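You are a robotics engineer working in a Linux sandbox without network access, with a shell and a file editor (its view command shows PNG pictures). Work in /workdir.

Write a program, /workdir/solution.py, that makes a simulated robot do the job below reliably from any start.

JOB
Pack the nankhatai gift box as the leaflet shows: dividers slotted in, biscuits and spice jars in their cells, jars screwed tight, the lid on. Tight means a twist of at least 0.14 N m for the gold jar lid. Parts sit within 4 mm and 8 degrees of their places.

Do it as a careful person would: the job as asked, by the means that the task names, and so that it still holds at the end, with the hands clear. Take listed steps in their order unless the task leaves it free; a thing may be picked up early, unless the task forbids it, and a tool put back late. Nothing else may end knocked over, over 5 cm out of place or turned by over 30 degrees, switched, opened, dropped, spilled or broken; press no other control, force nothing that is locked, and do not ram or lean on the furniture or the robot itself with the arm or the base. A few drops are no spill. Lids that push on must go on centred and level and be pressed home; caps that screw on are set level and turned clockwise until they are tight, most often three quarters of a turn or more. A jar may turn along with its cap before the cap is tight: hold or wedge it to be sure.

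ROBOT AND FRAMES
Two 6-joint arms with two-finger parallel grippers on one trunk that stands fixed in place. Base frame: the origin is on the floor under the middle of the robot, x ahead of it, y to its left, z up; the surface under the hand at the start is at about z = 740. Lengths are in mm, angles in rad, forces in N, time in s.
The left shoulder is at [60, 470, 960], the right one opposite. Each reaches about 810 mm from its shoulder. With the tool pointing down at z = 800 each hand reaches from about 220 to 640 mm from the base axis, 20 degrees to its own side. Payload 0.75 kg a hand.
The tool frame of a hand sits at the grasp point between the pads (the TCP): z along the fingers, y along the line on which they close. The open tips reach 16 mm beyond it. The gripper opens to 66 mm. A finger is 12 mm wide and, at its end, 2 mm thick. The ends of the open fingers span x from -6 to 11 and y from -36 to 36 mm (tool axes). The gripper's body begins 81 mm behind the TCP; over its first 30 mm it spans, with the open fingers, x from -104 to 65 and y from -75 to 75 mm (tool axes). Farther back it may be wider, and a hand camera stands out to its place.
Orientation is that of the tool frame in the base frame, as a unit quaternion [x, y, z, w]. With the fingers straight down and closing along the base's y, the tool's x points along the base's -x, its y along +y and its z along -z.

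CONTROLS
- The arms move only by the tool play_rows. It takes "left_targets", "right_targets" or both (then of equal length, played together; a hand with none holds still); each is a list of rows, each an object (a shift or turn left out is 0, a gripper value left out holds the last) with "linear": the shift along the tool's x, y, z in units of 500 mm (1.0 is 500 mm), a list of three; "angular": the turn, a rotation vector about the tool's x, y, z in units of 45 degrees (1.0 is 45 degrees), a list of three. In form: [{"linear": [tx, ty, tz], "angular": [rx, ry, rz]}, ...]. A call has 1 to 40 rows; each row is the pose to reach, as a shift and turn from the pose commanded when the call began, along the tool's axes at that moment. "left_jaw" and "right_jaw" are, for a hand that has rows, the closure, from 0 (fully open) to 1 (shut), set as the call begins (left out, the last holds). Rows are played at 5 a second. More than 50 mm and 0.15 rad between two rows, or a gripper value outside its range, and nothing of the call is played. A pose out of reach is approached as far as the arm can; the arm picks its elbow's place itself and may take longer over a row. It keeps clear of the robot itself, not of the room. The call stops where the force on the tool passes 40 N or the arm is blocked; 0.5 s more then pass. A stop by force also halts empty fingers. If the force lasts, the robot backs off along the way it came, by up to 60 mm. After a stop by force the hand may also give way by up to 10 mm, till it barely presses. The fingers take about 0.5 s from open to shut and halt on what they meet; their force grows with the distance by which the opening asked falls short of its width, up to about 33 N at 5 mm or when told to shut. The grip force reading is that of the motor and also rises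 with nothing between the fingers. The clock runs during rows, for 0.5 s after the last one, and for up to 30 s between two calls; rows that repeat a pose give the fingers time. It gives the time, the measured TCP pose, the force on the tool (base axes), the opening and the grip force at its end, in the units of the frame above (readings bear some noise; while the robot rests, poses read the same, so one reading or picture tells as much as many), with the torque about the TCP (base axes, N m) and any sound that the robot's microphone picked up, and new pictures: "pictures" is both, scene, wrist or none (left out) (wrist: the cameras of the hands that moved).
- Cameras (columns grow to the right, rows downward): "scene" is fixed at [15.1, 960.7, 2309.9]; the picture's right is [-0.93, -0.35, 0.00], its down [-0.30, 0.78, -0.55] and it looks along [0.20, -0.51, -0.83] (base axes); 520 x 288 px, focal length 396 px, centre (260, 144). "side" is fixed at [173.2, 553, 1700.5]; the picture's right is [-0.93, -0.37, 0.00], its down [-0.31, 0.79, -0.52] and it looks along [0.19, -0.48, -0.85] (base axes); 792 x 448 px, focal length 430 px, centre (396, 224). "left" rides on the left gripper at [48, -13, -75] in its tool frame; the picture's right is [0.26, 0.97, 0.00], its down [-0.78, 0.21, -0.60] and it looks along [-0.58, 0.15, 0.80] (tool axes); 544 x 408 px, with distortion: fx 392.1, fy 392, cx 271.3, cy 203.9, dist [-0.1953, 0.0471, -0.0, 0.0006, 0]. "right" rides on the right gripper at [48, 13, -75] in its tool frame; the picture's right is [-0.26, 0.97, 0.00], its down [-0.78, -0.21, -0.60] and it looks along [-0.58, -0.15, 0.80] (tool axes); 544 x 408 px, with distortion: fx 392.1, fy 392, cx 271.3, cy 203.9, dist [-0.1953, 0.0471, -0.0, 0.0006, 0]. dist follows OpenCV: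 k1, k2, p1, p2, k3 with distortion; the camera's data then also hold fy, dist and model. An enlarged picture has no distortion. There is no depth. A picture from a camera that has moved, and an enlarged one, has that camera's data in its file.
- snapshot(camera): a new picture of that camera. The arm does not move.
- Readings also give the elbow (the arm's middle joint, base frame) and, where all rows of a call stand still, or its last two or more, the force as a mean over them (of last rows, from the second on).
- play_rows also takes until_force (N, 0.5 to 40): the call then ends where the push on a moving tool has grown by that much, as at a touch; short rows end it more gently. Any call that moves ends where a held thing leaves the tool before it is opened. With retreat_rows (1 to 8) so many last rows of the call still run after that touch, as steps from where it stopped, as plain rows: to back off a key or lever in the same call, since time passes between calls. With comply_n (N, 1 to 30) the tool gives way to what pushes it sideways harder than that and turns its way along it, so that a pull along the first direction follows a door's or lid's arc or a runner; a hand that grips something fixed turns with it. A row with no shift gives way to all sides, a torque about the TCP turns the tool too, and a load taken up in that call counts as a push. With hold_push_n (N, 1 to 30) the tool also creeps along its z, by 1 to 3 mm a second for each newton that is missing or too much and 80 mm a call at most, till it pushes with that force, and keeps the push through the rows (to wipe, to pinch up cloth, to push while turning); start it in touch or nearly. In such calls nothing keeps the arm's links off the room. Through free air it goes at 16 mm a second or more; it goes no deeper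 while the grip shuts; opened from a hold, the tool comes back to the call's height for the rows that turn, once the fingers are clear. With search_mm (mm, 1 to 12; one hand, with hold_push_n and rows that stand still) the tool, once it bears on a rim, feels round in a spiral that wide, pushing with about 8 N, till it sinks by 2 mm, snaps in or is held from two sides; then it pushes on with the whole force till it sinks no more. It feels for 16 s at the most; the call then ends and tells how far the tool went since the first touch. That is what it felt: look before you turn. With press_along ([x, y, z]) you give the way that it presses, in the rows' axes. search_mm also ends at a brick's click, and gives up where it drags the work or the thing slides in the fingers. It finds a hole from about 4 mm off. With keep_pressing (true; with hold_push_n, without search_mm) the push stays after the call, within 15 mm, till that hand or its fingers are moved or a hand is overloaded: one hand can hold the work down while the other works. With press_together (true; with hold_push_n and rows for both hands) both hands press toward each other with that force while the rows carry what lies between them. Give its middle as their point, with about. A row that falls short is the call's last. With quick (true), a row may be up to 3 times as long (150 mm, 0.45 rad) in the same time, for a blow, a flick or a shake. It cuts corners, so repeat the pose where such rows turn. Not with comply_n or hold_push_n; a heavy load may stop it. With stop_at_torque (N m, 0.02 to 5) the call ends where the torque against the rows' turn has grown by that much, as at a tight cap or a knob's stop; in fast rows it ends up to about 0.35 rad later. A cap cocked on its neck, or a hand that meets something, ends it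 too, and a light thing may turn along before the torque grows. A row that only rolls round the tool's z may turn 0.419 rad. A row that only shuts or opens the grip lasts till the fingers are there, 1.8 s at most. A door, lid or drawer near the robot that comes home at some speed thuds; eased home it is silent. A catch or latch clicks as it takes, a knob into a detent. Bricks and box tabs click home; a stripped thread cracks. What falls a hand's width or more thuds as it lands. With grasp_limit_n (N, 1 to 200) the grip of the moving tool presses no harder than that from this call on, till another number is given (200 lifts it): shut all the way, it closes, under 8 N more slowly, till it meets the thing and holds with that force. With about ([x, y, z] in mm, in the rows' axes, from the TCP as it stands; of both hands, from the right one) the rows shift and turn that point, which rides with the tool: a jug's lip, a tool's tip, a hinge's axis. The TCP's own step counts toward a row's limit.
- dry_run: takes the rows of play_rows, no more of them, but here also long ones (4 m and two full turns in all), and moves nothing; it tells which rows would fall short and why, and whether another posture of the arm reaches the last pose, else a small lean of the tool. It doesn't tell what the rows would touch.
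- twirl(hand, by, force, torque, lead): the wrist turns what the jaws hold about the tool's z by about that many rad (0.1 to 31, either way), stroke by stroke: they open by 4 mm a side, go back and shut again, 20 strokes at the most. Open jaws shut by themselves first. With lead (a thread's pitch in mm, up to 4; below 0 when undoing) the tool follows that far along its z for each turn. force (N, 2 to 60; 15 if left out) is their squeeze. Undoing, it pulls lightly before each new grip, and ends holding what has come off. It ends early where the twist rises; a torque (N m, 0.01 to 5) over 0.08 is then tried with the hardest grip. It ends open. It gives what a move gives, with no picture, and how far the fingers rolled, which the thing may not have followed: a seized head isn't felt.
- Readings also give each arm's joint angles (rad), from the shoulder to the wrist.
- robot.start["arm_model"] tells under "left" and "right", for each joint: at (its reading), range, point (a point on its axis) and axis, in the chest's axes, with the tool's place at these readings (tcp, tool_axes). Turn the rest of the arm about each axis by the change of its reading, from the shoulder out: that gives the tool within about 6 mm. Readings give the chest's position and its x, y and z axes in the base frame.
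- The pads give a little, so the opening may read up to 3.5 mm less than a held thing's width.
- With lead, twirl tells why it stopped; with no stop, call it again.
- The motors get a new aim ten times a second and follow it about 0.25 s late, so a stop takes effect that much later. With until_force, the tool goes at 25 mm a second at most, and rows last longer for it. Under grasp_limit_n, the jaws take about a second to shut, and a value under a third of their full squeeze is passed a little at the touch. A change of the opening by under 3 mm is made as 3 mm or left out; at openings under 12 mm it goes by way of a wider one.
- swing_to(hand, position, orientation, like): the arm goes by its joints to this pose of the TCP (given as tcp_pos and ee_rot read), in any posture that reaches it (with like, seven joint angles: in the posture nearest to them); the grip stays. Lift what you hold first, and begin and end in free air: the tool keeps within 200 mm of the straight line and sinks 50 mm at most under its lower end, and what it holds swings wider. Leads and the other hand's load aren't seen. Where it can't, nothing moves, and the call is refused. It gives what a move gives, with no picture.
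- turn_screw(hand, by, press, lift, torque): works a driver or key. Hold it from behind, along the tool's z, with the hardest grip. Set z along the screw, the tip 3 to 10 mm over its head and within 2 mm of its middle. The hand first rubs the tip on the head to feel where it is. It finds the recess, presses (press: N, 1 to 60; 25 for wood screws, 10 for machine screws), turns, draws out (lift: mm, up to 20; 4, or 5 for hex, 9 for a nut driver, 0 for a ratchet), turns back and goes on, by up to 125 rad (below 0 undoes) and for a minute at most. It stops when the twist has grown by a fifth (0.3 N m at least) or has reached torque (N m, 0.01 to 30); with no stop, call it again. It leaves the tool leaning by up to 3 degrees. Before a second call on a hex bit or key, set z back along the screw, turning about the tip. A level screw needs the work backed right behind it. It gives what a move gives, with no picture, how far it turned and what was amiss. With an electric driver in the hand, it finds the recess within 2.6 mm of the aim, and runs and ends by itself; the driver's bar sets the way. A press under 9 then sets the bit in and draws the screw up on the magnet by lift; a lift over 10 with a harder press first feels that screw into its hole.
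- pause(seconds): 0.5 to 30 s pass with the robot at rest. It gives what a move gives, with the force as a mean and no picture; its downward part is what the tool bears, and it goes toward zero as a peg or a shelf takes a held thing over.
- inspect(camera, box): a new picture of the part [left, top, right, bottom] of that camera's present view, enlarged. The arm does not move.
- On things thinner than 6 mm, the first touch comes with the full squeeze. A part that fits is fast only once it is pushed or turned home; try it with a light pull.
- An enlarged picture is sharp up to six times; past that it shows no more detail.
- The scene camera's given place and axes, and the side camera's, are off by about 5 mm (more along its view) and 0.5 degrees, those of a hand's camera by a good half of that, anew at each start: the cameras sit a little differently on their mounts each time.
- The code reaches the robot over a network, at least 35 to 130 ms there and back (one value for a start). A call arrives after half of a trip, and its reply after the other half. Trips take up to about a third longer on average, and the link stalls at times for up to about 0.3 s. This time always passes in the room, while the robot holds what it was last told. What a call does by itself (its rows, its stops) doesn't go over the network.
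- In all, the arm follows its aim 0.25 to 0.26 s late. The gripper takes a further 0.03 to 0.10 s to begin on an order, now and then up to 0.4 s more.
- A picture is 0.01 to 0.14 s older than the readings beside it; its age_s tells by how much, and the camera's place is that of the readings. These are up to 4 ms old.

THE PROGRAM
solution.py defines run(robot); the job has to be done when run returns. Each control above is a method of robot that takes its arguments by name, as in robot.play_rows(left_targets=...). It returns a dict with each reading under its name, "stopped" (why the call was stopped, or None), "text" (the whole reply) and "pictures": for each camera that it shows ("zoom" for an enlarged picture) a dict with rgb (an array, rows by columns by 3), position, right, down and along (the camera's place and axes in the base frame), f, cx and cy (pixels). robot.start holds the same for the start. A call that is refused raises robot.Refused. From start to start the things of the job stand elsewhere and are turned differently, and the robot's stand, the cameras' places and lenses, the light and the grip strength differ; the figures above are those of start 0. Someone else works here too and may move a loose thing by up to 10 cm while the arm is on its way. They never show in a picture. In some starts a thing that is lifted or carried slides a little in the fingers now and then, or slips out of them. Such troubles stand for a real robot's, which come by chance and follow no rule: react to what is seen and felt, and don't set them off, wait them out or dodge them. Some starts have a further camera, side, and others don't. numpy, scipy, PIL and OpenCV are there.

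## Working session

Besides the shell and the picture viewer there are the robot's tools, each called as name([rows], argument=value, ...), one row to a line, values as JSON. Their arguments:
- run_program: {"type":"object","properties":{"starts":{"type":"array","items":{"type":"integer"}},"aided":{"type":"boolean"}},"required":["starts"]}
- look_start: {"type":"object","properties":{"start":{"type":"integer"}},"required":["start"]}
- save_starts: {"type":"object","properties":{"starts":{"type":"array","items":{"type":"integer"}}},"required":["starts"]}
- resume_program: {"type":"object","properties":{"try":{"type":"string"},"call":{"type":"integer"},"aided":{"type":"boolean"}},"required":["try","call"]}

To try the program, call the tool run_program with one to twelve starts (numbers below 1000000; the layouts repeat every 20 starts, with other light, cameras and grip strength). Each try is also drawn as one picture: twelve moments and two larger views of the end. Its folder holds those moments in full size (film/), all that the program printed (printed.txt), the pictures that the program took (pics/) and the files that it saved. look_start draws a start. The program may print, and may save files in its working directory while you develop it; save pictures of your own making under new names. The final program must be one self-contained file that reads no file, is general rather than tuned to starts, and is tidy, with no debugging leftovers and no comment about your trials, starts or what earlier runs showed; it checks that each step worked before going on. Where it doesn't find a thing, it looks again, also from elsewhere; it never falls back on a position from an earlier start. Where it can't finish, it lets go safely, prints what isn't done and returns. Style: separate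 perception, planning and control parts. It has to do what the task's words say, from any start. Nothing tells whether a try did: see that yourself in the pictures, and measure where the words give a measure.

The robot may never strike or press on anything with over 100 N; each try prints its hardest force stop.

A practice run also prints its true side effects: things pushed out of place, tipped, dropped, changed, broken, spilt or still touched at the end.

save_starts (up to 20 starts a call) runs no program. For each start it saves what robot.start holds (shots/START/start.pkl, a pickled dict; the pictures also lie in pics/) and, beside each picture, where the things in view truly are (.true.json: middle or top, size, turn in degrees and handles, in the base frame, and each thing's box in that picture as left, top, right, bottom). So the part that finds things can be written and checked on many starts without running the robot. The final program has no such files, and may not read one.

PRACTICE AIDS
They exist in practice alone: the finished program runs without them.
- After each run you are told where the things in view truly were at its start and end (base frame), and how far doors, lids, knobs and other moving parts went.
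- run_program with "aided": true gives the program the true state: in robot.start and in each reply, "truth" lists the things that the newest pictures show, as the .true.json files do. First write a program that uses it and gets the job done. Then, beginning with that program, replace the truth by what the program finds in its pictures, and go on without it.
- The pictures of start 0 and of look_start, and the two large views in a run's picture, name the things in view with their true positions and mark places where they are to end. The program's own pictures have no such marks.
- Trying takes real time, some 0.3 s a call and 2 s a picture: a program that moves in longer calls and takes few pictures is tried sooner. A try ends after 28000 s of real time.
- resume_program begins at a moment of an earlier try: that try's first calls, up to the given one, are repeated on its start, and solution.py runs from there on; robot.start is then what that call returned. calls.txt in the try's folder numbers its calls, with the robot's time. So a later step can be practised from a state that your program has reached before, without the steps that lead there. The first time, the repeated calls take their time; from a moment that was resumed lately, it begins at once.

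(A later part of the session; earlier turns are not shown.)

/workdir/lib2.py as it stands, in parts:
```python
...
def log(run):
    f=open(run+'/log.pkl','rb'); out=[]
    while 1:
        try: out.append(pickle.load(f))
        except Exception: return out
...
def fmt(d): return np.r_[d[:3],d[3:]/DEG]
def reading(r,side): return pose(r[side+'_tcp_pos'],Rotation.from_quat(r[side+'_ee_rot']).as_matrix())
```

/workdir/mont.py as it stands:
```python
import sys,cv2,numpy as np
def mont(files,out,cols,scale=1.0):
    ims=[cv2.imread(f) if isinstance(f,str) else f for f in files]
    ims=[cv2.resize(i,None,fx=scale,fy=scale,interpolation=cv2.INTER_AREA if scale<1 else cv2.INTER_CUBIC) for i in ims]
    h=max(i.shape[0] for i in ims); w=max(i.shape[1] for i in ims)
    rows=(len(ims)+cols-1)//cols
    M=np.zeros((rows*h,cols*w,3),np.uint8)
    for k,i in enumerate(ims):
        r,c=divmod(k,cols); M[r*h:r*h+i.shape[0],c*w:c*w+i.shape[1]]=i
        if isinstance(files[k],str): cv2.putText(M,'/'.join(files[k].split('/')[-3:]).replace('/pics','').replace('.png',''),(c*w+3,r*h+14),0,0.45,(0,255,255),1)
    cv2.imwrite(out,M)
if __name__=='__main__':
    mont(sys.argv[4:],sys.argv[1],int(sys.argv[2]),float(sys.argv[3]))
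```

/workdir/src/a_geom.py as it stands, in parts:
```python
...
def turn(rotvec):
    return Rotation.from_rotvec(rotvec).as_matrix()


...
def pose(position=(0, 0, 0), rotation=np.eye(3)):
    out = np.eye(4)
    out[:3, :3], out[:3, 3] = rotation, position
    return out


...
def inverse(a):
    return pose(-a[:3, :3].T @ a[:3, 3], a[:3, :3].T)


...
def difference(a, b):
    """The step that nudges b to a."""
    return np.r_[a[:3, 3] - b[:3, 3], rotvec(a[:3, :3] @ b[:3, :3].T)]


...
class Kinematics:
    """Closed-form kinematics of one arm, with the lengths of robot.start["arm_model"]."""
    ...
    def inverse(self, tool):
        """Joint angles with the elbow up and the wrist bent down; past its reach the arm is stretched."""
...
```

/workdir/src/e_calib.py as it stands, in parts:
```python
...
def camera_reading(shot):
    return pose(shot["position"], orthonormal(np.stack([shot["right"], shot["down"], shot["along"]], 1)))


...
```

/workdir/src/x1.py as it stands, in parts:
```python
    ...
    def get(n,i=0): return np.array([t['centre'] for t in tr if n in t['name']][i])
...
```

run_program(starts=[0])

```text
start 0: the program ran to its end; ended at 89 s after 68 calls; force stops 0; side effects: none; picture: runs/012_start0/film.png
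truly, at the start (base frame, mm): gift box middle [434.0, 25.0, 753.0], turned -77.0 degrees; long divider middle [480.0, 300.0, 758.0], turned -90.0 degrees; long divider middle [520.0, 300.0, 758.0], turned -90.0 degrees; short divider middle [560.0, 300.0, 758.0], turned -90.0 degrees; short divider middle [600.0, 300.0, 758.0], turned -90.0 degrees; square saffron jar middle [415.0, 373.0, 770.0], turned -23.0 degrees; square pistachio jar middle [429.0, 249.0, 770.0], turned -77.0 degrees; square clove jar middle [518.0, 474.0, 762.0], turned 68.0 degrees; cardamom biscuit case middle [315.0, -338.0, 764.0], turned 177.0 degrees; rose biscuit case middle [288.0, -155.0, 764.0], turned -90.0 degrees; cocoa biscuit case middle [375.0, -438.0, 756.0], turned -171.0 degrees; cocoa biscuit case middle [360.0, -158.0, 764.0], turned 47.0 degrees; rose biscuit case middle [387.0, -337.0, 764.0], turned -90.0 degrees; cardamom biscuit case middle [317.0, -255.0, 764.0], turned -90.0 degrees; gift box lid middle [532.0, -255.0, 786.0], turned -90.0 degrees; gold jar lid middle [328.0, 417.0, 754.0], turned -39.0 degrees
truly, at the end (base frame, mm): gift box middle [434.0, 25.0, 753.0], turned -77.0 degrees; long divider middle [480.0, 300.0, 758.0], turned -90.0 degrees; long divider middle [520.0, 300.0, 758.0], turned -90.0 degrees; short divider middle [560.0, 300.0, 758.0], turned -90.0 degrees; short divider middle [600.0, 300.0, 758.0], turned -90.0 degrees; square saffron jar middle [415.0, 373.0, 770.0], turned -23.0 degrees; square pistachio jar middle [429.0, 249.0, 770.0], turned -77.0 degrees; square clove jar middle [518.0, 474.0, 762.0], turned 68.0 degrees; cardamom biscuit case middle [315.0, -338.0, 764.0], turned 177.0 degrees; rose biscuit case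 middle [288.0, -155.0, 764.0], turned -90.0 degrees; cocoa biscuit case middle [375.0, -438.0, 756.0], turned -171.0 degrees; cocoa biscuit case middle [360.0, -158.0, 764.0], turned 47.0 degrees; rose biscuit case middle [387.0, -337.0, 764.0], turned -90.0 degrees; cardamom biscuit case middle [317.0, -255.0, 764.0], turned -90.0 degrees; gift box lid middle [532.0, -255.0, 786.0], turned -90.0 degrees; gold jar lid middle [328.0, 417.0, 754.0], turned -39.0 degrees
3.2 -0.2] [1.8, -1.0, 2.6]
cmd [-10. -45. -20. -10.  15. -10.] got [ -6.2 -19.4 -12.8  -6.5  13.8  -3.7] play [ -3.6 -14.1  -3.3  -0.4  -2.   -6.5] [-1.2, -0.3, -6.0]
cmd [-2. -2. -2. -2.  2. -2.] got [-3.9 -2.3 -4.5 -0.5  4.1 -5.3] play [ -1.8 -13.7  -0.8  -1.9  -4.1  -3.2] [0.1, -0.6, -4.9]
cmd [-2. -2. -2. -2.  2. -2.] got [-0.8 -4.4 -2.5 -5.9 -0.3 -5.7] play [ -2.9 -11.3  -0.2   1.9  -1.8   0.5] [3.3, -1.6, -4.0]
cmd [-2. -2. -2. -2.  2. -2.] got [-1.1 -3.   2.4  0.1 -2.2 -1.2] play [ -3.8 -10.4  -4.6  -0.1   2.4  -0.4] [3.8, -2.4, -3.8]
cmd [-2. -2. -2. -2.  2. -2.] got [-3.9 -1.4 -2.3  1.8  2.4 -0.6] play [ -1.9 -11.   -4.2  -3.9   2.1  -1.8] [0.0, -0.5, -5.5]
cmd [-5. -5. -5. -5.  5. -5.] got [-4.6 -5.1 -4.1 -4.3  6.3 -6. ] play [ -2.3 -10.8  -5.1  -4.6   0.7  -0.8] [3.0, -1.9, -3.4]
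cmd [-5. -5. -5. -5.  5. -5.] got [-4.2 -5.  -1.5 -5.9  2.2 -6.4] play [ -3.2 -10.8  -8.6  -3.7   3.6   0.7] [0.4, 0.1, -4.8]
cmd [-5. -5. -5. -5.  5. -5.] got [-9.2 -2.2 -8.1  1.3  9.1 -8. ] play [  1.  -13.5  -5.4 -10.   -0.5   3.7] [0.3, 0.2, -6.4]
cmd [-5. -5. -5. -5.  5. -5.] got [ -2.3  -5.5 -12.9 -12.8  10.8  -0. ] play [ -1.7 -12.8   2.5  -2.3  -6.3  -1.2] [4.7, -1.7, -3.7]
cmd [-1. -1. -1. -1.  1. -1.] got [-0.1  0.  -0.5 -0.   0.5 -0.1] play [ -2.6 -13.8   2.   -3.2  -5.7  -2.1] [4.0, -2.1, -3.5]
cmd [-1. -1. -1. -1.  1. -1.] got [-1.1 -1.7  1.5  0.2 -2.6 -1.2] play [ -2.5 -13.2  -0.5  -4.4  -2.1  -1.9] [1.6, -2.2, -5.4]
cmd [-0. -0. -0. -0.  0. -0.] got [ 0.7 -0.6 -0.7  0.   1.3  0.7] play [ -3.2 -12.5   0.3  -4.5  -3.4  -2.6] [1.8, -1.2, -5.5]
cmd [-0. -0. -0. -0.  0. -0.] got [ 0.4 -1.  -0.2 -1.7 -0.4  3.4] play [ -3.6 -11.6   0.4  -2.8  -3.   -6. ] [2.4, -1.9, -4.5]
cmd [ 10.  45.  20.  10. -15.  10.] got [  4.6  22.6  10.3   4.2 -11.5  -0.1] play [ 1.8 10.7 10.   3.  -6.6  4.2] [1.2, -0.6, 3.1]
cmd [-10. -45. -20. -10.  15. -10.] got [ -8.  -20.3  -5.3  -2.6   5.7  -4.3] play [ -0.2 -14.   -4.6  -4.4   2.7  -1.5] [-1.0, 0.6, -3.8]
cmd [ 10.  45.  20.  10. -15.  10.] got [10.  19.5  8.1  6.7 -7.5  8. ] play [-0.2 11.5  7.2 -1.1 -4.8  0.5] [1.1, 0.0, 3.8]
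cmd [-10. -45. -20. -10.  15. -10.] got [-10.7 -22.8  -7.8  -4.9   9.2 -14.3] play [  0.5 -10.6  -4.9  -6.2   1.1   4.8] [1.2, -0.8, -5.0]
cmd [ 10.  45.  20.  10. -15.  10.] got [  7.5  21.5  11.9   4.6 -12.   11.2] play [ 3.1 12.7  3.  -0.8 -1.9  3.6] [0.6, 0.2, 3.2]
cmd [-10. -45. -20. -10.  15. -10.] got [ -5.8 -18.3 -12.9 -10.4  13.7  -3.3] play [ -1.1 -13.8  -4.   -0.4  -0.6  -3.1] [0.2, -0.5, -4.3]
```

```bash
cd /workdir && cat runs/012_start0/printed.txt | cut -c1-170 | head -52
```

```text
pose (380, 40, 830) [0.93 0.79 1.13 0.   1.23 0.06] F [ 2.   15.49  6.3   2.5   4.2   2.  ]
cmd [ 10.  45.  20.  10. -15.  10.] got [  6.7  40.   25.8   9.8 -20.5  11. ] play [ 3.2 19.3  0.6 -0.2  0.2  1.7] [0.9, -0.6, 2.2]
cmd [ 2.  2.  2.  2. -2.  2.] got [ 2.   3.7  2.4  0.3 -1.7  0. ] play [ 3.2 17.6  0.2  1.5 -0.1  3.7] [-1.2, 1.0, 2.4]
cmd [ 2.  2.  2.  2. -2.  2.] got [ 2.5  1.4  3.7  1.2 -3.3  2. ] play [ 2.6 18.2 -1.4  2.3  1.2  3.6] [0.0, 1.4, 2.8]
cmd [ 2.  2.  2.  2. -2.  2.] got [ 1.8  2.2 -0.7  0.1 -1.6  1.8] play [ 2.8 18.   1.2  4.2  0.7  3.9] [1.9, -1.8, 4.0]
cmd [ 2.  2.  2.  2. -2.  2.] got [ 3.1  4.2  0.3  2.3 -1.1  2.1] play [ 1.7 15.7  2.9  3.8 -0.2  3.8] [-0.9, 0.9, 2.7]
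cmd [ 5.  5.  5.  5. -5.  5.] got [4.5 5.7 0.6 7.5 1.4 3.3] play [ 2.2 14.9  7.3  1.3 -6.6  5.4] [-0.4, -0.1, 2.2]
cmd [ 5.  5.  5.  5. -5.  5.] got [  6.5   2.   10.5   2.  -11.   11.8] play [ 0.7 17.9  1.8  4.3 -0.6 -1.3] [0.0, -0.5, 3.3]
cmd [ 5.  5.  5.  5. -5.  5.] got [ 1.7  7.   0.7  9.5 -1.2  2.2] play [ 4.  15.8  6.  -0.2 -4.5  1.4] [-0.1, -2.1, 2.8]
cmd [ 5.  5.  5.  5. -5.  5.] got [ 7.7  3.2  8.   1.7 -9.6  2.2] play [ 1.3 17.5  3.   3.1  0.1  4.2] [1.6, -1.6, 1.9]
cmd [ 1.  1.  1.  1. -1.  1.] got [ 0.4  2.7  0.3 -0.6 -0.3  2.4] play [ 1.9 15.8  3.7  4.7 -0.6  2.8] [1.3, -1.9, 1.9]
cmd [ 1.  1.  1.  1. -1.  1.] got [ 1.  -0.3  3.   0.9 -5.5  0.5] play [ 1.8 17.1  1.7  4.8  3.9  3.3] [1.6, -1.6, 2.6]
cmd [ 0.  0.  0.  0. -0.  0.] got [-0.2  1.8  0.5  0.3  2.2 -0.3] play [ 2.  15.3  1.1  4.5  1.7  3.6] [1.5, -2.8, 2.6]
cmd [ 0.  0.  0.  0. -0.  0.] got [ 0.1 -0.2  2.   0.  -1.7  0. ] play [ 1.9 15.5 -0.8  4.4  3.5  3.6] [1.2, -1.9, 2.3]
cmd [-10. -45. -20. -10.  15. -10.] got [ -6.9 -13.6 -13.3  -1.8  13.8  -5.5] play [ -1.2 -15.7  -7.5  -3.7   4.8  -0.9] [0.5, -0.2, -4.4]
cmd [-2. -2. -2. -2.  2. -2.] got [-0.  -0.  -5.  -1.   7.8 -1.3] play [ -3.2 -17.7  -4.4  -4.8  -1.   -1.7] [0.8, -1.5, -5.3]
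cmd [-2. -2. -2. -2.  2. -2.] got [-1.8 -3.6 -2.2 -3.4  0.6 -0.4] play [ -3.3 -16.1  -4.2  -3.3   0.4  -3.3] [3.8, -4.8, -4.7]
cmd [-2. -2. -2. -2.  2. -2.] got [-3.3 -2.4 -0.2  0.5 -0.  -3.4] play [ -2.1 -15.7  -6.   -5.9   2.5  -1.9] [1.0, -1.5, -5.6]
cmd [-2. -2. -2. -2.  2. -2.] got [-3.4 -0.2 -4.3 -0.2  4.7 -1.4] play [ -0.7 -17.4  -3.7  -7.6  -0.2  -2.5] [-0.2, -0.3, -6.0]
cmd [-5. -5. -5. -5.  5. -5.] got [ -2.1  -8.   -2.2 -10.7   1.7  -7.8] play [ -3.5 -14.4  -6.5  -2.    3.1   0.3] [1.0, -2.6, -3.9]
cmd [-5. -5. -5. -5.  5. -5.] got [ -7.6  -1.7 -12.4  -1.6  12.5  -4.9] play [ -1.  -17.6   1.   -5.4  -4.4   0.2] [-0.1, 0.3, -4.8]
cmd [-5. -5. -5. -5.  5. -5.] got [ -2.4 -12.7   1.9  -8.5  -3.2  -1. ] play [-3.6 -9.9 -5.9 -1.9  3.8 -3.8] [6.1, -8.9, -3.7]
cmd [-5. -5. -5. -5.  5. -5.] got [-6.7 -0.9 -3.3 -5.2  4.4 -9.2] play [ -2.  -14.   -7.6  -1.7   4.4   0.4] [2.0, -2.4, -4.4]
cmd [-1. -1. -1. -1.  1. -1.] got [ 0.5 -0.2 -1.7 -0.   2.  -2.1] play [ -3.5 -14.8  -6.8  -2.7   3.4   1.5] [-0.5, -0.8, -4.7]
cmd [-1. -1. -1. -1.  1. -1.] got [-1.5 -0.4 -2.2 -0.1  2.5 -1.5] play [ -2.9 -15.4  -5.7  -3.6   1.9   2. ] [1.5, -3.5, -4.9]
cmd [-0. -0. -0. -0.  0. -0.] got [-0.8 -0.6 -0.3  1.8 -0.  -1.5] play [ -2.1 -14.8  -5.3  -5.4   1.9   3.5] [2.7, -3.6, -5.6]
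cmd [-0. -0. -0. -0.  0. -0.] got [ 0.1 -2.   1.2 -1.  -1.   0.4] play [ -2.1 -12.8  -6.6  -4.4   2.9   3.1] [2.1, -3.1, -5.1]
cmd [ 10.  45.  20.  10. -15.  10.] got [  6.3  11.5  14.4   2.9 -13.5   9.6] play [ 1.5 20.6 -1.   2.7  1.4  3.4] [2.0, -1.2, 3.2]
cmd [-10. -45. -20. -10.  15. -10.] got [ -6.8  -8.1 -15.4  -4.6  16.5  -6.9] play [ -1.6 -16.2  -5.6  -2.7  -0.1   0.3] [2.9, -3.3, -4.6]
cmd [ 10.  45.  20.  10. -15.  10.] got [  5.6  13.6   6.3   8.4 -10.3   4.3] play [ 2.7 15.1  8.1 -1.1 -4.8  6.1] [1.5, -2.3, 3.5]
cmd [-10. -45. -20. -10.  15. -10.] got [ -3.9  -9.7 -13.4 -10.1  14.5  -0.1] play [ -3.4 -20.1   1.6  -1.   -4.3  -3.9] [-0.3, -0.8, -4.7]
cmd [ 10.  45.  20.  10. -15.  10.] got [  5.2   7.7  17.1   4.4 -17.9   3.5] play [ 1.5 17.1  4.4  4.6 -1.4  2.6] [0.8, -0.8, 3.1]
cmd [-10. -45. -20. -10.  15. -10.] got [ -5.3 -11.6 -16.1  -2.6  19.8  -6. ] play [ -3.3 -16.2   0.6  -2.8  -6.2  -1.3] [3.6, -5.1, -4.2]
pose (420, 330, 830) [ 0.37  0.34  1.93 -0.    0.87  1.07] F [ 2.   12.62  6.3   2.5   4.2   2.  ]
cmd [ 10.  45.  20.  10. -15.  10.] got [ 5.2 47.9 17.   9.  -9.2  9.9] play [ 4.8 10.2  6.   1.2 -3.8  2.1] [-2.1, -0.1, 2.2]
cmd [ 2.  2.  2.  2. -2.  2.] got [4.  0.9 1.3 0.  0.6 2.1] play [ 2.8 11.3  6.7  3.2 -6.4  2. ] [1.5, -0.8, 2.6]
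cmd [ 2.  2.  2.  2. -2.  2.] got [ 2.   0.1  4.9  2.1 -6.3 -1.3] play [ 2.8 13.2  3.8  3.1 -2.1  5.3] [1.0, -0.9, 3.0]
cmd [ 2.  2.  2.  2. -2.  2.] got [ 0.5  2.7  2.7  5.9 -3.9  4.6] play [ 4.3 12.4  3.1 -0.9 -0.2  2.7] [0.5, -0.2, 2.6]
cmd [ 2.  2.  2.  2. -2.  2.] got [ 2.2  1.1  3.7  0.2 -4.8  0.2] play [ 4.1 13.3  1.4  0.9  2.6  4.6] [1.4, -0.4, 2.6]
cmd [ 5.  5.  5.  5. -5.  5.] got [ 9.8  6.8 -0.5  0.2  2.   7.1] play [-0.7 11.4  6.9  5.7 -4.5  2.5] [1.7, -0.2, 2.5]
cmd [ 5.  5.  5.  5. -5.  5.] got [  2.1   2.2   9.    8.3 -10.9   3.2] play [ 2.2 14.1  2.8  2.4  1.5  4.3] [1.0, -0.1, 3.2]
cmd [ 5.  5.  5.  5. -5.  5.] got [ 6.4  6.8  1.8  2.6  1.2 12.8] play [ 0.7 12.3  6.   4.8 -4.7 -3.4] [1.1, -0.8, 2.0]
cmd [ 5.  5.  5.  5. -5.  5.] got [ 5.5  6.5  2.4  2.5 -4.7  3.6] play [ 0.3 10.8  8.6  7.3 -5.  -2. ] [0.3, -0.7, 2.2]
cmd [ 1.  1.  1.  1. -1.  1.] got [ 1.4  1.1  1.2  7.7  0.7 -4. ] play [-0.1 10.6  8.4  0.6 -6.7  3. ] [1.9, -1.2, 4.4]
cmd [ 1.  1.  1.  1. -1.  1.] got [ 0.5  0.1  3.8 -1.6 -2.6  4.2] play [ 0.3 11.4  5.6  3.2 -5.2 -0.1] [2.2, -1.0, 3.6]
cmd [ 0.  0.  0.  0. -0.  0.] got [ 0.2 -0.2  0.8  0.  -0.6  0.2] play [ 0.1 11.6  4.8  3.1 -4.5 -0.3] [1.1, -0.6, 2.9]
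cmd [ 0.  0.  0.  0. -0.  0.] got [-0.   0.2  1.   0.  -1.3 -0.1] play [ 0.1 11.4  3.7  3.1 -3.2 -0.2] [1.8, -1.0, 2.6]
cmd [-10. -45. -20. -10.  15. -10.] got [ -6.2 -19.4 -12.8  -6.5  13.8  -3.7] play [ -3.6 -14.1  -3.3  -0.4  -2.   -6.5] [-1.2, -0.3, -6.0]
cmd [-2. -2. -2. -2.  2. -2.] got [-3.9 -2.3 -4.5 -0.5  4.1 -5.3] play [ -1.8 -13.7  -0.8  -1.9  -4.1  -3.2] [0.1, -0.6, -4.9]
cmd [-2. -2. -2. -2.  2. -2.] got [-0.8 -4.4 -2.5 -5.9 -0.3 -5.7] play [ -2.9 -11.3  -0.2   1.9  -1.8   0.5] [3.3, -1.6, -4.0]
cmd [-2. -2. -2. -2.  2. -2.] got [-1.1 -3.   2.4  0.1 -2.2 -1.2] play [ -3.8 -10.4  -4.6  -0.1   2.4  -0.4] [3.8, -2.4, -3.8]
cmd [-2. -2. -2. -2.  2. -2.] got [-3.9 -1.4 -2.3  1.8  2.4 -0.6] play [ -1.9 -11.   -4.2  -3.9   2.1  -1.8] [0.0, -0.5, -5.5]
```

```bash
cd /workdir && cat > t13.py <<'E'
from lib2 import *
Lg=log('runs/012_start0')
K=Kinematics(Lg[0][2],'left')
C=None
for i,(n,kw,r) in enumerate(Lg[:36]):
    if n=='swing_to': C=pose(kw['position'],Rotation.from_quat(kw['orientation']).as_matrix())
    elif C is not None:
        row=kw['left_targets'][-1]; C=C@pose(np.array(row['linear'])*500,turn(np.array(row['angular'])*np.pi/4))
    if C is not None:
        T=reading(r,'left'); q=np.array(r['left_joint angles'])[[0,1,3,4,5,6]]
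        print(i,C[:3,3],'diff',fmt(difference(T,C)),'qerr',((q-K.inverse(C))*1000).round(1),((q-K.inverse(T))*1000).round(1))
print(Lg[5][2]['text'])
E
python3 t13.py
```

```text
2 [380.  40. 830.] diff [-1.4   1.6  -4.4   0.6   0.48 -0.16] qerr [-1.4  7.4  2.5  0.   2.5 -4.8] [-1.6 -0.8  2.5 -0.4 -2.7 -2. ]
3 [368.45  43.58 800.55] diff [-0.05  2.82 -3.25  0.39  0.31  0.09] qerr [-4.4  4.4  5.5 -0.   1.5 -2.8] [-1.3  1.2 -0.3 -0.2  1.8 -1.1]
4 [366.97  43.2  798.95] diff [-0.07  3.4  -4.25  0.55  0.32 -0.06] qerr [-4.4  4.4  6.5 -2.  -1.5 -4.8] [-1.3 -0.6  0.3 -0.5 -1.5 -1.1]
5 [365.48  42.82 797.36] diff [-0.28  3.48 -4.36  0.57  0.28 -0.11] qerr [-3.4  5.4  4.5 -4.   0.5 -2.8] [-0.8  1.1 -3.3 -1.7  1.8  0.9]
6 [363.99  42.46 795.76] diff [ 0.51  3.14 -3.76  0.53  0.13 -0.16] qerr [-3.4  5.4  4.5 -4.   0.5 -2.8] [-0.6  0.8 -0.7  0.2  1.4  1.1]
7 [362.5   42.1  794.17] diff [-0.    2.8  -4.47  0.59  0.19 -0.21] qerr [-1.4  6.4  2.5 -6.   2.5 -3.8] [ 0.3 -0.4 -0.9 -2.2  2.4 -0. ]
8 [358.76  41.25 790.21] diff [-0.16  2.65 -3.61  0.63  0.39 -0.22] qerr [-3.4  8.4 -2.5  0.   7.5 -6.8] [-1.2  0.9 -1.5  1.3  1.1 -1.3]
9 [355.01  40.45 786.27] diff [-0.41  2.65 -3.57  0.58  0.13  0.01] qerr [-1.4  5.4  1.5 -4.   3.5  0.2] [-0.7  0.8 -3.1  0.3  3.1 -1.1]
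10 [351.24  39.71 782.34] diff [ 0.46  2.89 -3.44  0.51  0.38  0.14] qerr [-4.4  7.4 -0.5  0.   5.5 -4.8] [-0.4  0.8 -0.8 -0.2  1.2 -3.3]
11 [347.46  39.02 778.43] diff [-0.06  2.28 -3.33  0.44  0.13 -0.25] qerr [-0.4  4.4  3.5 -3.   1.5 -3.8] [ 0.9 -0.4  0.3  0.1  1.8  0.5]
12 [346.7   38.89 777.65] diff [ 0.3   2.81 -4.05  0.57  0.12 -0.18] qerr [-1.4  6.4  2.5 -4.   0.5 -4.8] [ 0.4 -0.1 -0.1  0.7  0.1 -2. ]
13 [345.94  38.76 776.87] diff [ 0.56  2.44 -3.97  0.4  -0.01 -0.2 ] qerr [-2.4  5.4  1.5 -5.  -1.5 -4.8] [-0.6  0.1 -3.1 -0.2  2.6 -1.5]
14 [345.94  38.76 776.87] diff [ 0.06  3.24 -4.97  0.6   0.15 -0.2 ] qerr [-2.4  7.4  5.5 -5.  -1.5 -4.8] [-0.4  0.4  0.4 -0.5  0.5 -1.2]
15 [345.94  38.76 776.87] diff [-0.14  3.44 -5.37  0.6   0.15 -0.2 ] qerr [-1.4  7.4  6.5 -5.  -3.5 -4.8] [ 0.5  0.6 -0.6 -0.6  0.2 -1.2]
16 [358.08  33.58 805.73] diff [ -6.68   7.32 -23.63   2.1    1.69   0.08] qerr [ 1.6 38.4 11.5  3.  -2.5  0.2] [ 0.4  0.2 -2.3 -0.7  2.4 -0.7]
17 [359.56  33.95 807.33] diff [ -7.96   6.95 -23.83   2.29   1.9    0.03] qerr [ 2.6 38.4 11.5  5.   0.5  0.2] [-0.6 -1.7  0.7  0.2 -0.3 -1.4]
18 [361.04  34.32 808.93] diff [ -7.44   6.48 -23.03   2.19   1.74   0.08] qerr [ 2.6 38.4  9.5  4.   0.5  1.2] [-0.8 -0.2 -1.1  0.7  1.1 -2.1]
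19 [362.51  34.71 810.54] diff [ -7.31   6.59 -23.34   2.07   1.83   0.13] qerr [ 0.6 39.4 10.5  6.   0.5  1.2] [-1.5  1.2 -1.9  0.1  3.1 -0.6]
20 [363.99  35.1  812.15] diff [ -6.99   6.8  -23.65   2.11   1.98   0.28] qerr [ 1.6 41.4  8.5  8.   1.5  1.2] [ 0.9  1.5 -1.6  0.4  1.5 -1.3]
21 [367.66  36.12 816.18] diff [ -7.16   6.18 -22.98   2.11   1.64  -0.17] qerr [ 2.6 37.4 13.5  2.  -3.5 -0.8] [-1.   0.4  0.6  0.  -0.2 -0.5]
22 [371.31  37.2  820.22] diff [ -6.31   6.1  -22.72   2.15   1.91   0.05] qerr [ 0.6 39.4  6.5  5.   3.5 -0.8] [-0.4 -0.9  1.1 -0.4 -0.8 -0.6]
23 [374.95  38.33 824.29] diff [ -6.45   4.97 -20.69   1.84   1.46   0.05] qerr [ 3.6 33.4  9.5  2.  -1.5  4.2] [-0.1  0.8 -2.8  0.1  2.4  0.4]
24 [378.56  39.51 828.36] diff [ -6.26   6.19 -23.36   2.08   1.65  -0.1 ] qerr [ 1.6 38.4 11.5  3.  -1.5 -2.8] [-0.4  1.7 -2.5  1.3  3.  -2.4]
25 [379.28  39.75 829.18] diff [ -7.08   5.65 -23.58   2.09   1.72  -0.23] qerr [ 2.6 37.4 12.5  4.  -0.5 -1.8] [-0.9 -0.  -0.8  1.3  3.  -0.3]
26 [380.  40. 830.] diff [ -7.     5.7  -23.6    2.1    1.8   -0.21] qerr [ 2.6 38.4 11.5  5.  -1.5 -4.8] [-0.4  0.3 -0.6  1.4  0.5 -2.8]
27 [380.  40. 830.] diff [ -6.8    5.6  -23.2    2.     1.85  -0.21] qerr [ 2.6 37.4 11.5  5.  -1.5 -4.8] [ 0.5 -0.1 -0.3 -0.4  0.5 -1.3]
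28 [380.  40. 830.] diff [ -6.6    5.6  -22.5    1.95   1.75  -0.21] qerr [ 2.6 37.4 11.5  3.  -1.5 -4.8] [ 0.4  1.9 -1.6 -1.4  1.5 -1.7]
29 [368.45  43.58 800.55] diff [-0.35  2.72 -3.05  0.44  0.16 -0.17] qerr [-0.4  2.4  7.5 -5.  -0.5 -2.8] [ 1.1  0.4  0.  -2.3  1.   0.7]
30 [380.  40. 830.] diff [ -6.6    6.6  -24.     2.26   1.86  -0.05] qerr [ 0.6 38.4 11.5  3.   0.5 -0.8] [-1.  -0.5 -0.6  0.3  0.5 -0.4]
31 [368.45  43.58 800.55] diff [ 0.05  2.02 -3.45  0.44  0.42 -0.17] qerr [-2.4  7.4 -1.5 -0.   4.5 -7.8] [ 0.3 -0.1  0.1 -1.1 -0.2 -1.7]
32 [380.  40. 830.] diff [ -6.6    5.6  -24.1    2.36   1.81   0.05] qerr [ 2.6 42.4  6.5  2.   3.5  2.2] [-0.8 -0.4  1.6  1.  -0.7 -1.6]
33 [368.45  43.58 800.55] diff [ 0.25  2.42 -3.45  0.55  0.11 -0.17] qerr [-2.4  6.4  1.5 -3.   1.5 -5.8] [-1.   0.9 -0.5  1.6  0.2 -3.1]
34 [380.  40. 830.] diff [ -6.9    5.5  -22.3    2.26   1.86  -0.05] qerr [ 2.6 38.4  7.5  2.   3.5  0.2] [-0.7 -0.5  1.6 -0.8 -2.6 -1.1]
35 [424.22 329.6  841.03] diff [ -3.62   0.5  -10.43   0.76   1.58  -0.36] qerr [ 2.7 27.8 -2.6 -0.5  3.5 -3.5] [-0.7 -0.3 -0.5  2.4 -1.1 -2.3]
t: 6.8
left_tcp_pos: [365.2, 46.3, 793.0]
left_ee_rot: [0.421, 0.907, 0.011, -0.031]
left_ft_force: [0.0, 1.4, 2.8]
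left_torque: [0.07, -0.03, -0.04]
left_finger_gap: 65.9
left_grip_force: 0.0
left_joint angles: [0.942, 0.836, 0.0, 1.162, 0.01, 1.208, 0.07]
left_elbow: [214.3, 258.1, 1117.0]
right_tcp_pos: [377.7, -175.8, 991.6]
right_ee_rot: [-0.003, 1.0, -0.006, -0.006]
right_ft_force: [0.4, -0.6, 0.4]
right_torque: [0.02, -0.1, 0.01]
right_finger_gap: 65.9
right_grip_force: 0.0
right_joint angles: [0.747, 0.278, 0.0, 1.431, 0.0, 1.45, 0.742]
right_elbow: [162.1, -374.9, 1232.0]
left joints allow a turn about the tool's z of: [3.142, -2.967]
chest position: [0.2, 0.1, 960.0]
chest axes: [[1.0, 0.0, 0.0], [0.0, 1.0, 0.0], [0.0, 0.0, 1.0]]
```

```bash
cd /workdir && cat > t13.py <<'E'
from lib2 import *
Lg=log('runs/011_start0')
for side,a,b in (('right',36,75),('left',11,24)):
  q0=None
  for i,(n,kw,r) in enumerate(Lg[a:b]):
    if side+'_tcp_pos' in r:
        q=np.array(r[side+'_joint angles'])[[0,1,3,4,5,6]]
        if q0 is None: q0=q;t0=r['t']
        if i<12 or i%4==0: print(side,a+i,side+'_targets' in kw,round(r['t']-t0,1),((q-q0)*1000).round(0),r[side+'_tcp_pos'],r[side+'_ee_rot'])
E
python3 t13.py
```

```text
right 36 True 0.0 [0. 0. 0. 0. 0. 0.] [244.7, -125.8, 1029.0] [-0.501, 0.847, 0.076, 0.162]
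right 37 False 0.8 [0. 0. 0. 0. 0. 1.] [244.8, -125.7, 1029.2] [-0.501, 0.847, 0.076, 0.162]
right 38 False 3.0 [ 0.  0. -1.  0.  0.  1.] [245.0, -125.3, 1029.5] [-0.501, 0.847, 0.076, 0.163]
right 39 False 4.1 [ 0.  0. -1.  0. -1.  1.] [245.1, -125.1, 1029.6] [-0.501, 0.847, 0.076, 0.163]
right 40 False 4.9 [ 0.  0. -1.  0. -1.  1.] [245.2, -125.0, 1029.7] [-0.501, 0.847, 0.076, 0.163]
right 41 False 8.1 [ 0.  0. -3.  0. -1.  1.] [245.3, -124.7, 1030.0] [-0.501, 0.847, 0.076, 0.164]
right 42 False 9.5 [ 0.  0. -3.  0. -1.  1.] [245.3, -124.5, 1029.9] [-0.501, 0.847, 0.076, 0.164]
right 43 False 10.7 [ 0.  1. -5.  0. -1.  1.] [245.3, -124.4, 1030.0] [-0.501, 0.847, 0.076, 0.164]
right 44 False 12.0 [ 0.  1. -5.  0. -1.  1.] [245.4, -124.3, 1030.0] [-0.501, 0.847, 0.076, 0.164]
right 45 False 13.2 [ 0.  1. -5.  0. -1.  1.] [245.4, -124.3, 1030.1] [-0.501, 0.846, 0.077, 0.164]
right 46 False 14.6 [ 0.  1. -5.  0. -1.  1.] [245.4, -124.2, 1030.1] [-0.501, 0.846, 0.077, 0.164]
right 47 False 15.6 [ 0.  1. -5.  0. -1.  1.] [245.5, -124.1, 1030.1] [-0.501, 0.846, 0.077, 0.164]
right 48 False 17.1 [ 0.  1. -5.  0. -1.  1.] [245.5, -124.1, 1030.1] [-0.501, 0.846, 0.077, 0.164]
right 52 False 23.3 [ 0.  1. -7.  0. -1.  1.] [245.6, -123.9, 1030.3] [-0.501, 0.846, 0.077, 0.164]
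right 60 False 31.8 [ 0.  3. -7.  0. -1.  1.] [245.7, -123.8, 1030.2] [-0.501, 0.846, 0.077, 0.164]
right 68 False 42.6 [ 0.  3. -7.  0. -3.  1.] [245.7, -123.6, 1030.0] [-0.501, 0.846, 0.077, 0.164]
right 72 False 49.3 [ 0.  3. -7.  0. -3.  1.] [245.7, -123.6, 1029.9] [-0.501, 0.846, 0.077, 0.164]
left 11 True 0.0 [0. 0. 0. 0. 0. 0.] [299.3, 439.8, 1001.2] [-0.018, 0.999, -0.029, 0.001]
left 12 False 4.1 [-2.  0.  1.  0.  0.  0.] [298.7, 440.0, 1000.9] [-0.018, 0.999, -0.029, 0.0]
left 13 False 5.9 [-2. -2.  1.  0.  0.  0.] [298.4, 440.0, 1000.8] [-0.018, 0.999, -0.029, 0.0]
left 14 False 8.3 [-2. -2.  3.  0.  2.  0.] [298.1, 439.9, 1000.6] [-0.019, 0.999, -0.03, 0.0]
left 15 False 12.9 [-2. -4.  3.  0.  2.  0.] [297.7, 440.0, 1000.5] [-0.019, 0.999, -0.03, 0.0]
left 16 False 16.1 [-2. -4.  5.  0.  2.  0.] [297.6, 440.0, 1000.6] [-0.019, 0.999, -0.03, 0.0]
left 17 False 21.9 [-2. -4.  5.  0.  2.  0.] [297.3, 440.1, 1000.6] [-0.019, 0.999, -0.03, 0.0]
left 18 False 25.2 [-2. -5.  5.  2.  4.  0.] [297.2, 440.1, 1000.6] [-0.019, 0.999, -0.03, 0.0]
left 19 False 28.6 [-2. -5.  5.  2.  4.  0.] [297.0, 440.0, 1000.6] [-0.019, 0.999, -0.03, 0.0]
left 20 False 33.4 [-2. -5.  6.  2.  4.  0.] [296.9, 440.0, 1000.7] [-0.019, 0.999, -0.03, 0.0]
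left 21 False 38.4 [-4. -5.  6.  2.  4.  0.] [296.9, 440.0, 1000.8] [-0.019, 0.999, -0.03, 0.0]
left 22 True 39.3 [-4. -5.  6.  2.  4.  0.] [296.8, 440.0, 1000.8] [-0.019, 0.999, -0.03, 0.0]
left 23 True 42.5 [ 673.  961. -831.    2. -118.  917.] [415.4, 120.9, 879.7] [-0.142, 0.989, -0.017, -0.024]
```

```bash
cd /workdir && cat > t13.py <<'E'
from lib2 import *
Lg=log('runs/011_start0')
for side in ('left','right'):
  M0=None;last=None
  for i,(n,kw,r) in enumerate(Lg):
    if side+'_tcp_pos' in r: last=r
    if side in r['pictures']:
        p=r['pictures'][side]; M=inverse(reading(last,side))@camera_reading(p)
        if M0 is None: M0=M; print(M,{k:v for k,v in p.items() if k!='rgb'})
        print(side,i,n,fmt(difference(M,M0)),p.get('age_s'))
E
python3 t13.py
```

```text
[[  0.25  -0.78  -0.58  47.04]
 [  0.97   0.2    0.15 -13.59]
 [  0.    -0.6    0.8  -74.39]
 [  0.     0.     0.     1.  ]] {'position': array([ 289.6,   92.9, 1059.3]), 'right': array([-0.25,  0.97,  0.01]), 'down': array([0.78, 0.19, 0.59]), 'along': array([ 0.57,  0.16, -0.81]), 'f': 392.1, 'cx': 271.3, 'cy': 203.9, 'fy': 392.0, 'dist': array([-0.2 ,  0.05, -0.  ,  0.  ,  0.  ]), 'model': 'radial', 'age_s': 0.034}
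left 0 start [0. 0. 0. 0. 0. 0.] 0.034
left 2 play_rows [-0.01  1.2   0.16  0.04 -0.04 -0.07] 0.026
left 3 play_rows [ 0.3   1.26  0.3   0.01 -0.02  0.03] 0.047
left 4 play_rows [ 0.22  1.24  0.68 -0.01  0.02 -0.05] 0.052
left 5 play_rows [ 0.39  0.33  0.52  0.03 -0.09 -0.03] 0.021
left 6 play_rows [ 0.89 -0.32  0.42  0.02 -0.02 -0.01] 0.024
left 7 play_rows [ 0.54  2.06  0.01  0.01 -0.07 -0.  ] 0.052
left 8 play_rows [ 1.68  2.37  0.52 -0.02 -0.1   0.01] 0.032
left 9 play_rows [ 0.27  1.49  0.28 -0.04 -0.06 -0.04] 0.051
left 10 play_rows [ 0.23  0.41  0.45  0.08 -0.03 -0.09] 0.025
left 35 play_rows [ 0.13  1.3  -0.02  0.   -0.12 -0.07] 0.045
left 39 play_rows [ 0.34  0.38  0.15  0.07 -0.08  0.01] 0.028
left 54 snapshot [ 0.15  2.04 -0.14 -0.03 -0.07  0.06] 0.036
left 68 play_rows [ 0.22  0.71  0.31  0.08 -0.08 -0.05] 0.032
left 84 snapshot [ 0.4   1.79 -0.01 -0.02 -0.04  0.05] 0.035
left 98 play_rows [ 0.12  0.42  0.16  0.07 -0.05 -0.02] 0.043
left 113 snapshot [ 0.18 -0.08  0.09 -0.01 -0.1  -0.  ] 0.042
left 127 play_rows [-0.04  0.63  0.18  0.1   0.01 -0.11] 0.043
left 143 snapshot [ 0.46  0.04  0.02  0.04 -0.03  0.  ] 0.05
[[ -0.26  -0.78  -0.58  48.97]
 [  0.97  -0.21  -0.16  12.89]
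 [  0.    -0.6    0.8  -75.07]
 [  0.     0.     0.     1.  ]] {'position': array([ 329.6, -162.2, 1067. ]), 'right': array([ 0.25,  0.97, -0.02]), 'down': array([ 0.78, -0.2 ,  0.59]), 'along': array([ 0.57, -0.16, -0.81]), 'f': 392.1, 'cx': 271.3, 'cy': 203.9, 'fy': 392.0, 'dist': array([-0.2 ,  0.05, -0.  ,  0.  ,  0.  ]), 'model': 'radial', 'age_s': 0.023}
right 0 start [0. 0. 0. 0. 0. 0.] 0.023
right 12 play_rows [-0.46  0.7   0.2  -0.05 -0.1  -0.07] 0.051
right 13 play_rows [-0.48  0.72 -0.02  0.11  0.05 -0.05] 0.033
right 14 play_rows [-0.21  0.72 -0.08  0.07 -0.04 -0.15] 0.035
right 15 play_rows [-0.9   0.63  0.35  0.07 -0.01 -0.13] 0.039
right 16 play_rows [-1.59  0.11  0.27 -0.11 -0.02 -0.2 ] 0.048
right 17 play_rows [-0.2   0.31 -0.16  0.02 -0.08 -0.17] 0.04
right 18 play_rows [ 0.19 -0.75  0.24 -0.05 -0.14 -0.21] 0.033
right 19 play_rows [-0.18  0.26 -0.16  0.07 -0.06 -0.13] 0.039
right 20 play_rows [-0.88  0.69  0.26  0.04 -0.01 -0.08] 0.037
right 55 snapshot [-1.03  0.88  0.28  0.09 -0.01 -0.05] 0.041
right 64 snapshot [-1.    0.88  0.37  0.09 -0.   -0.04] 0.032
right 85 snapshot [-0.73  1.01  0.23  0.14 -0.08 -0.11] 0.04
right 94 snapshot [-0.46  1.03 -0.09  0.14 -0.06 -0.13] 0.034
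right 114 snapshot [-0.51  0.95 -0.07  0.14 -0.04 -0.12] 0.038
right 123 snapshot [-0.54  0.94 -0.16  0.14 -0.04 -0.11] 0.025
right 144 snapshot [-0.54  0.94 -0.16  0.14 -0.03 -0.1 ] 0.045
right 153 snapshot [-0.46  1.03 -0.09  0.14 -0.03 -0.1 ] 0.02
```

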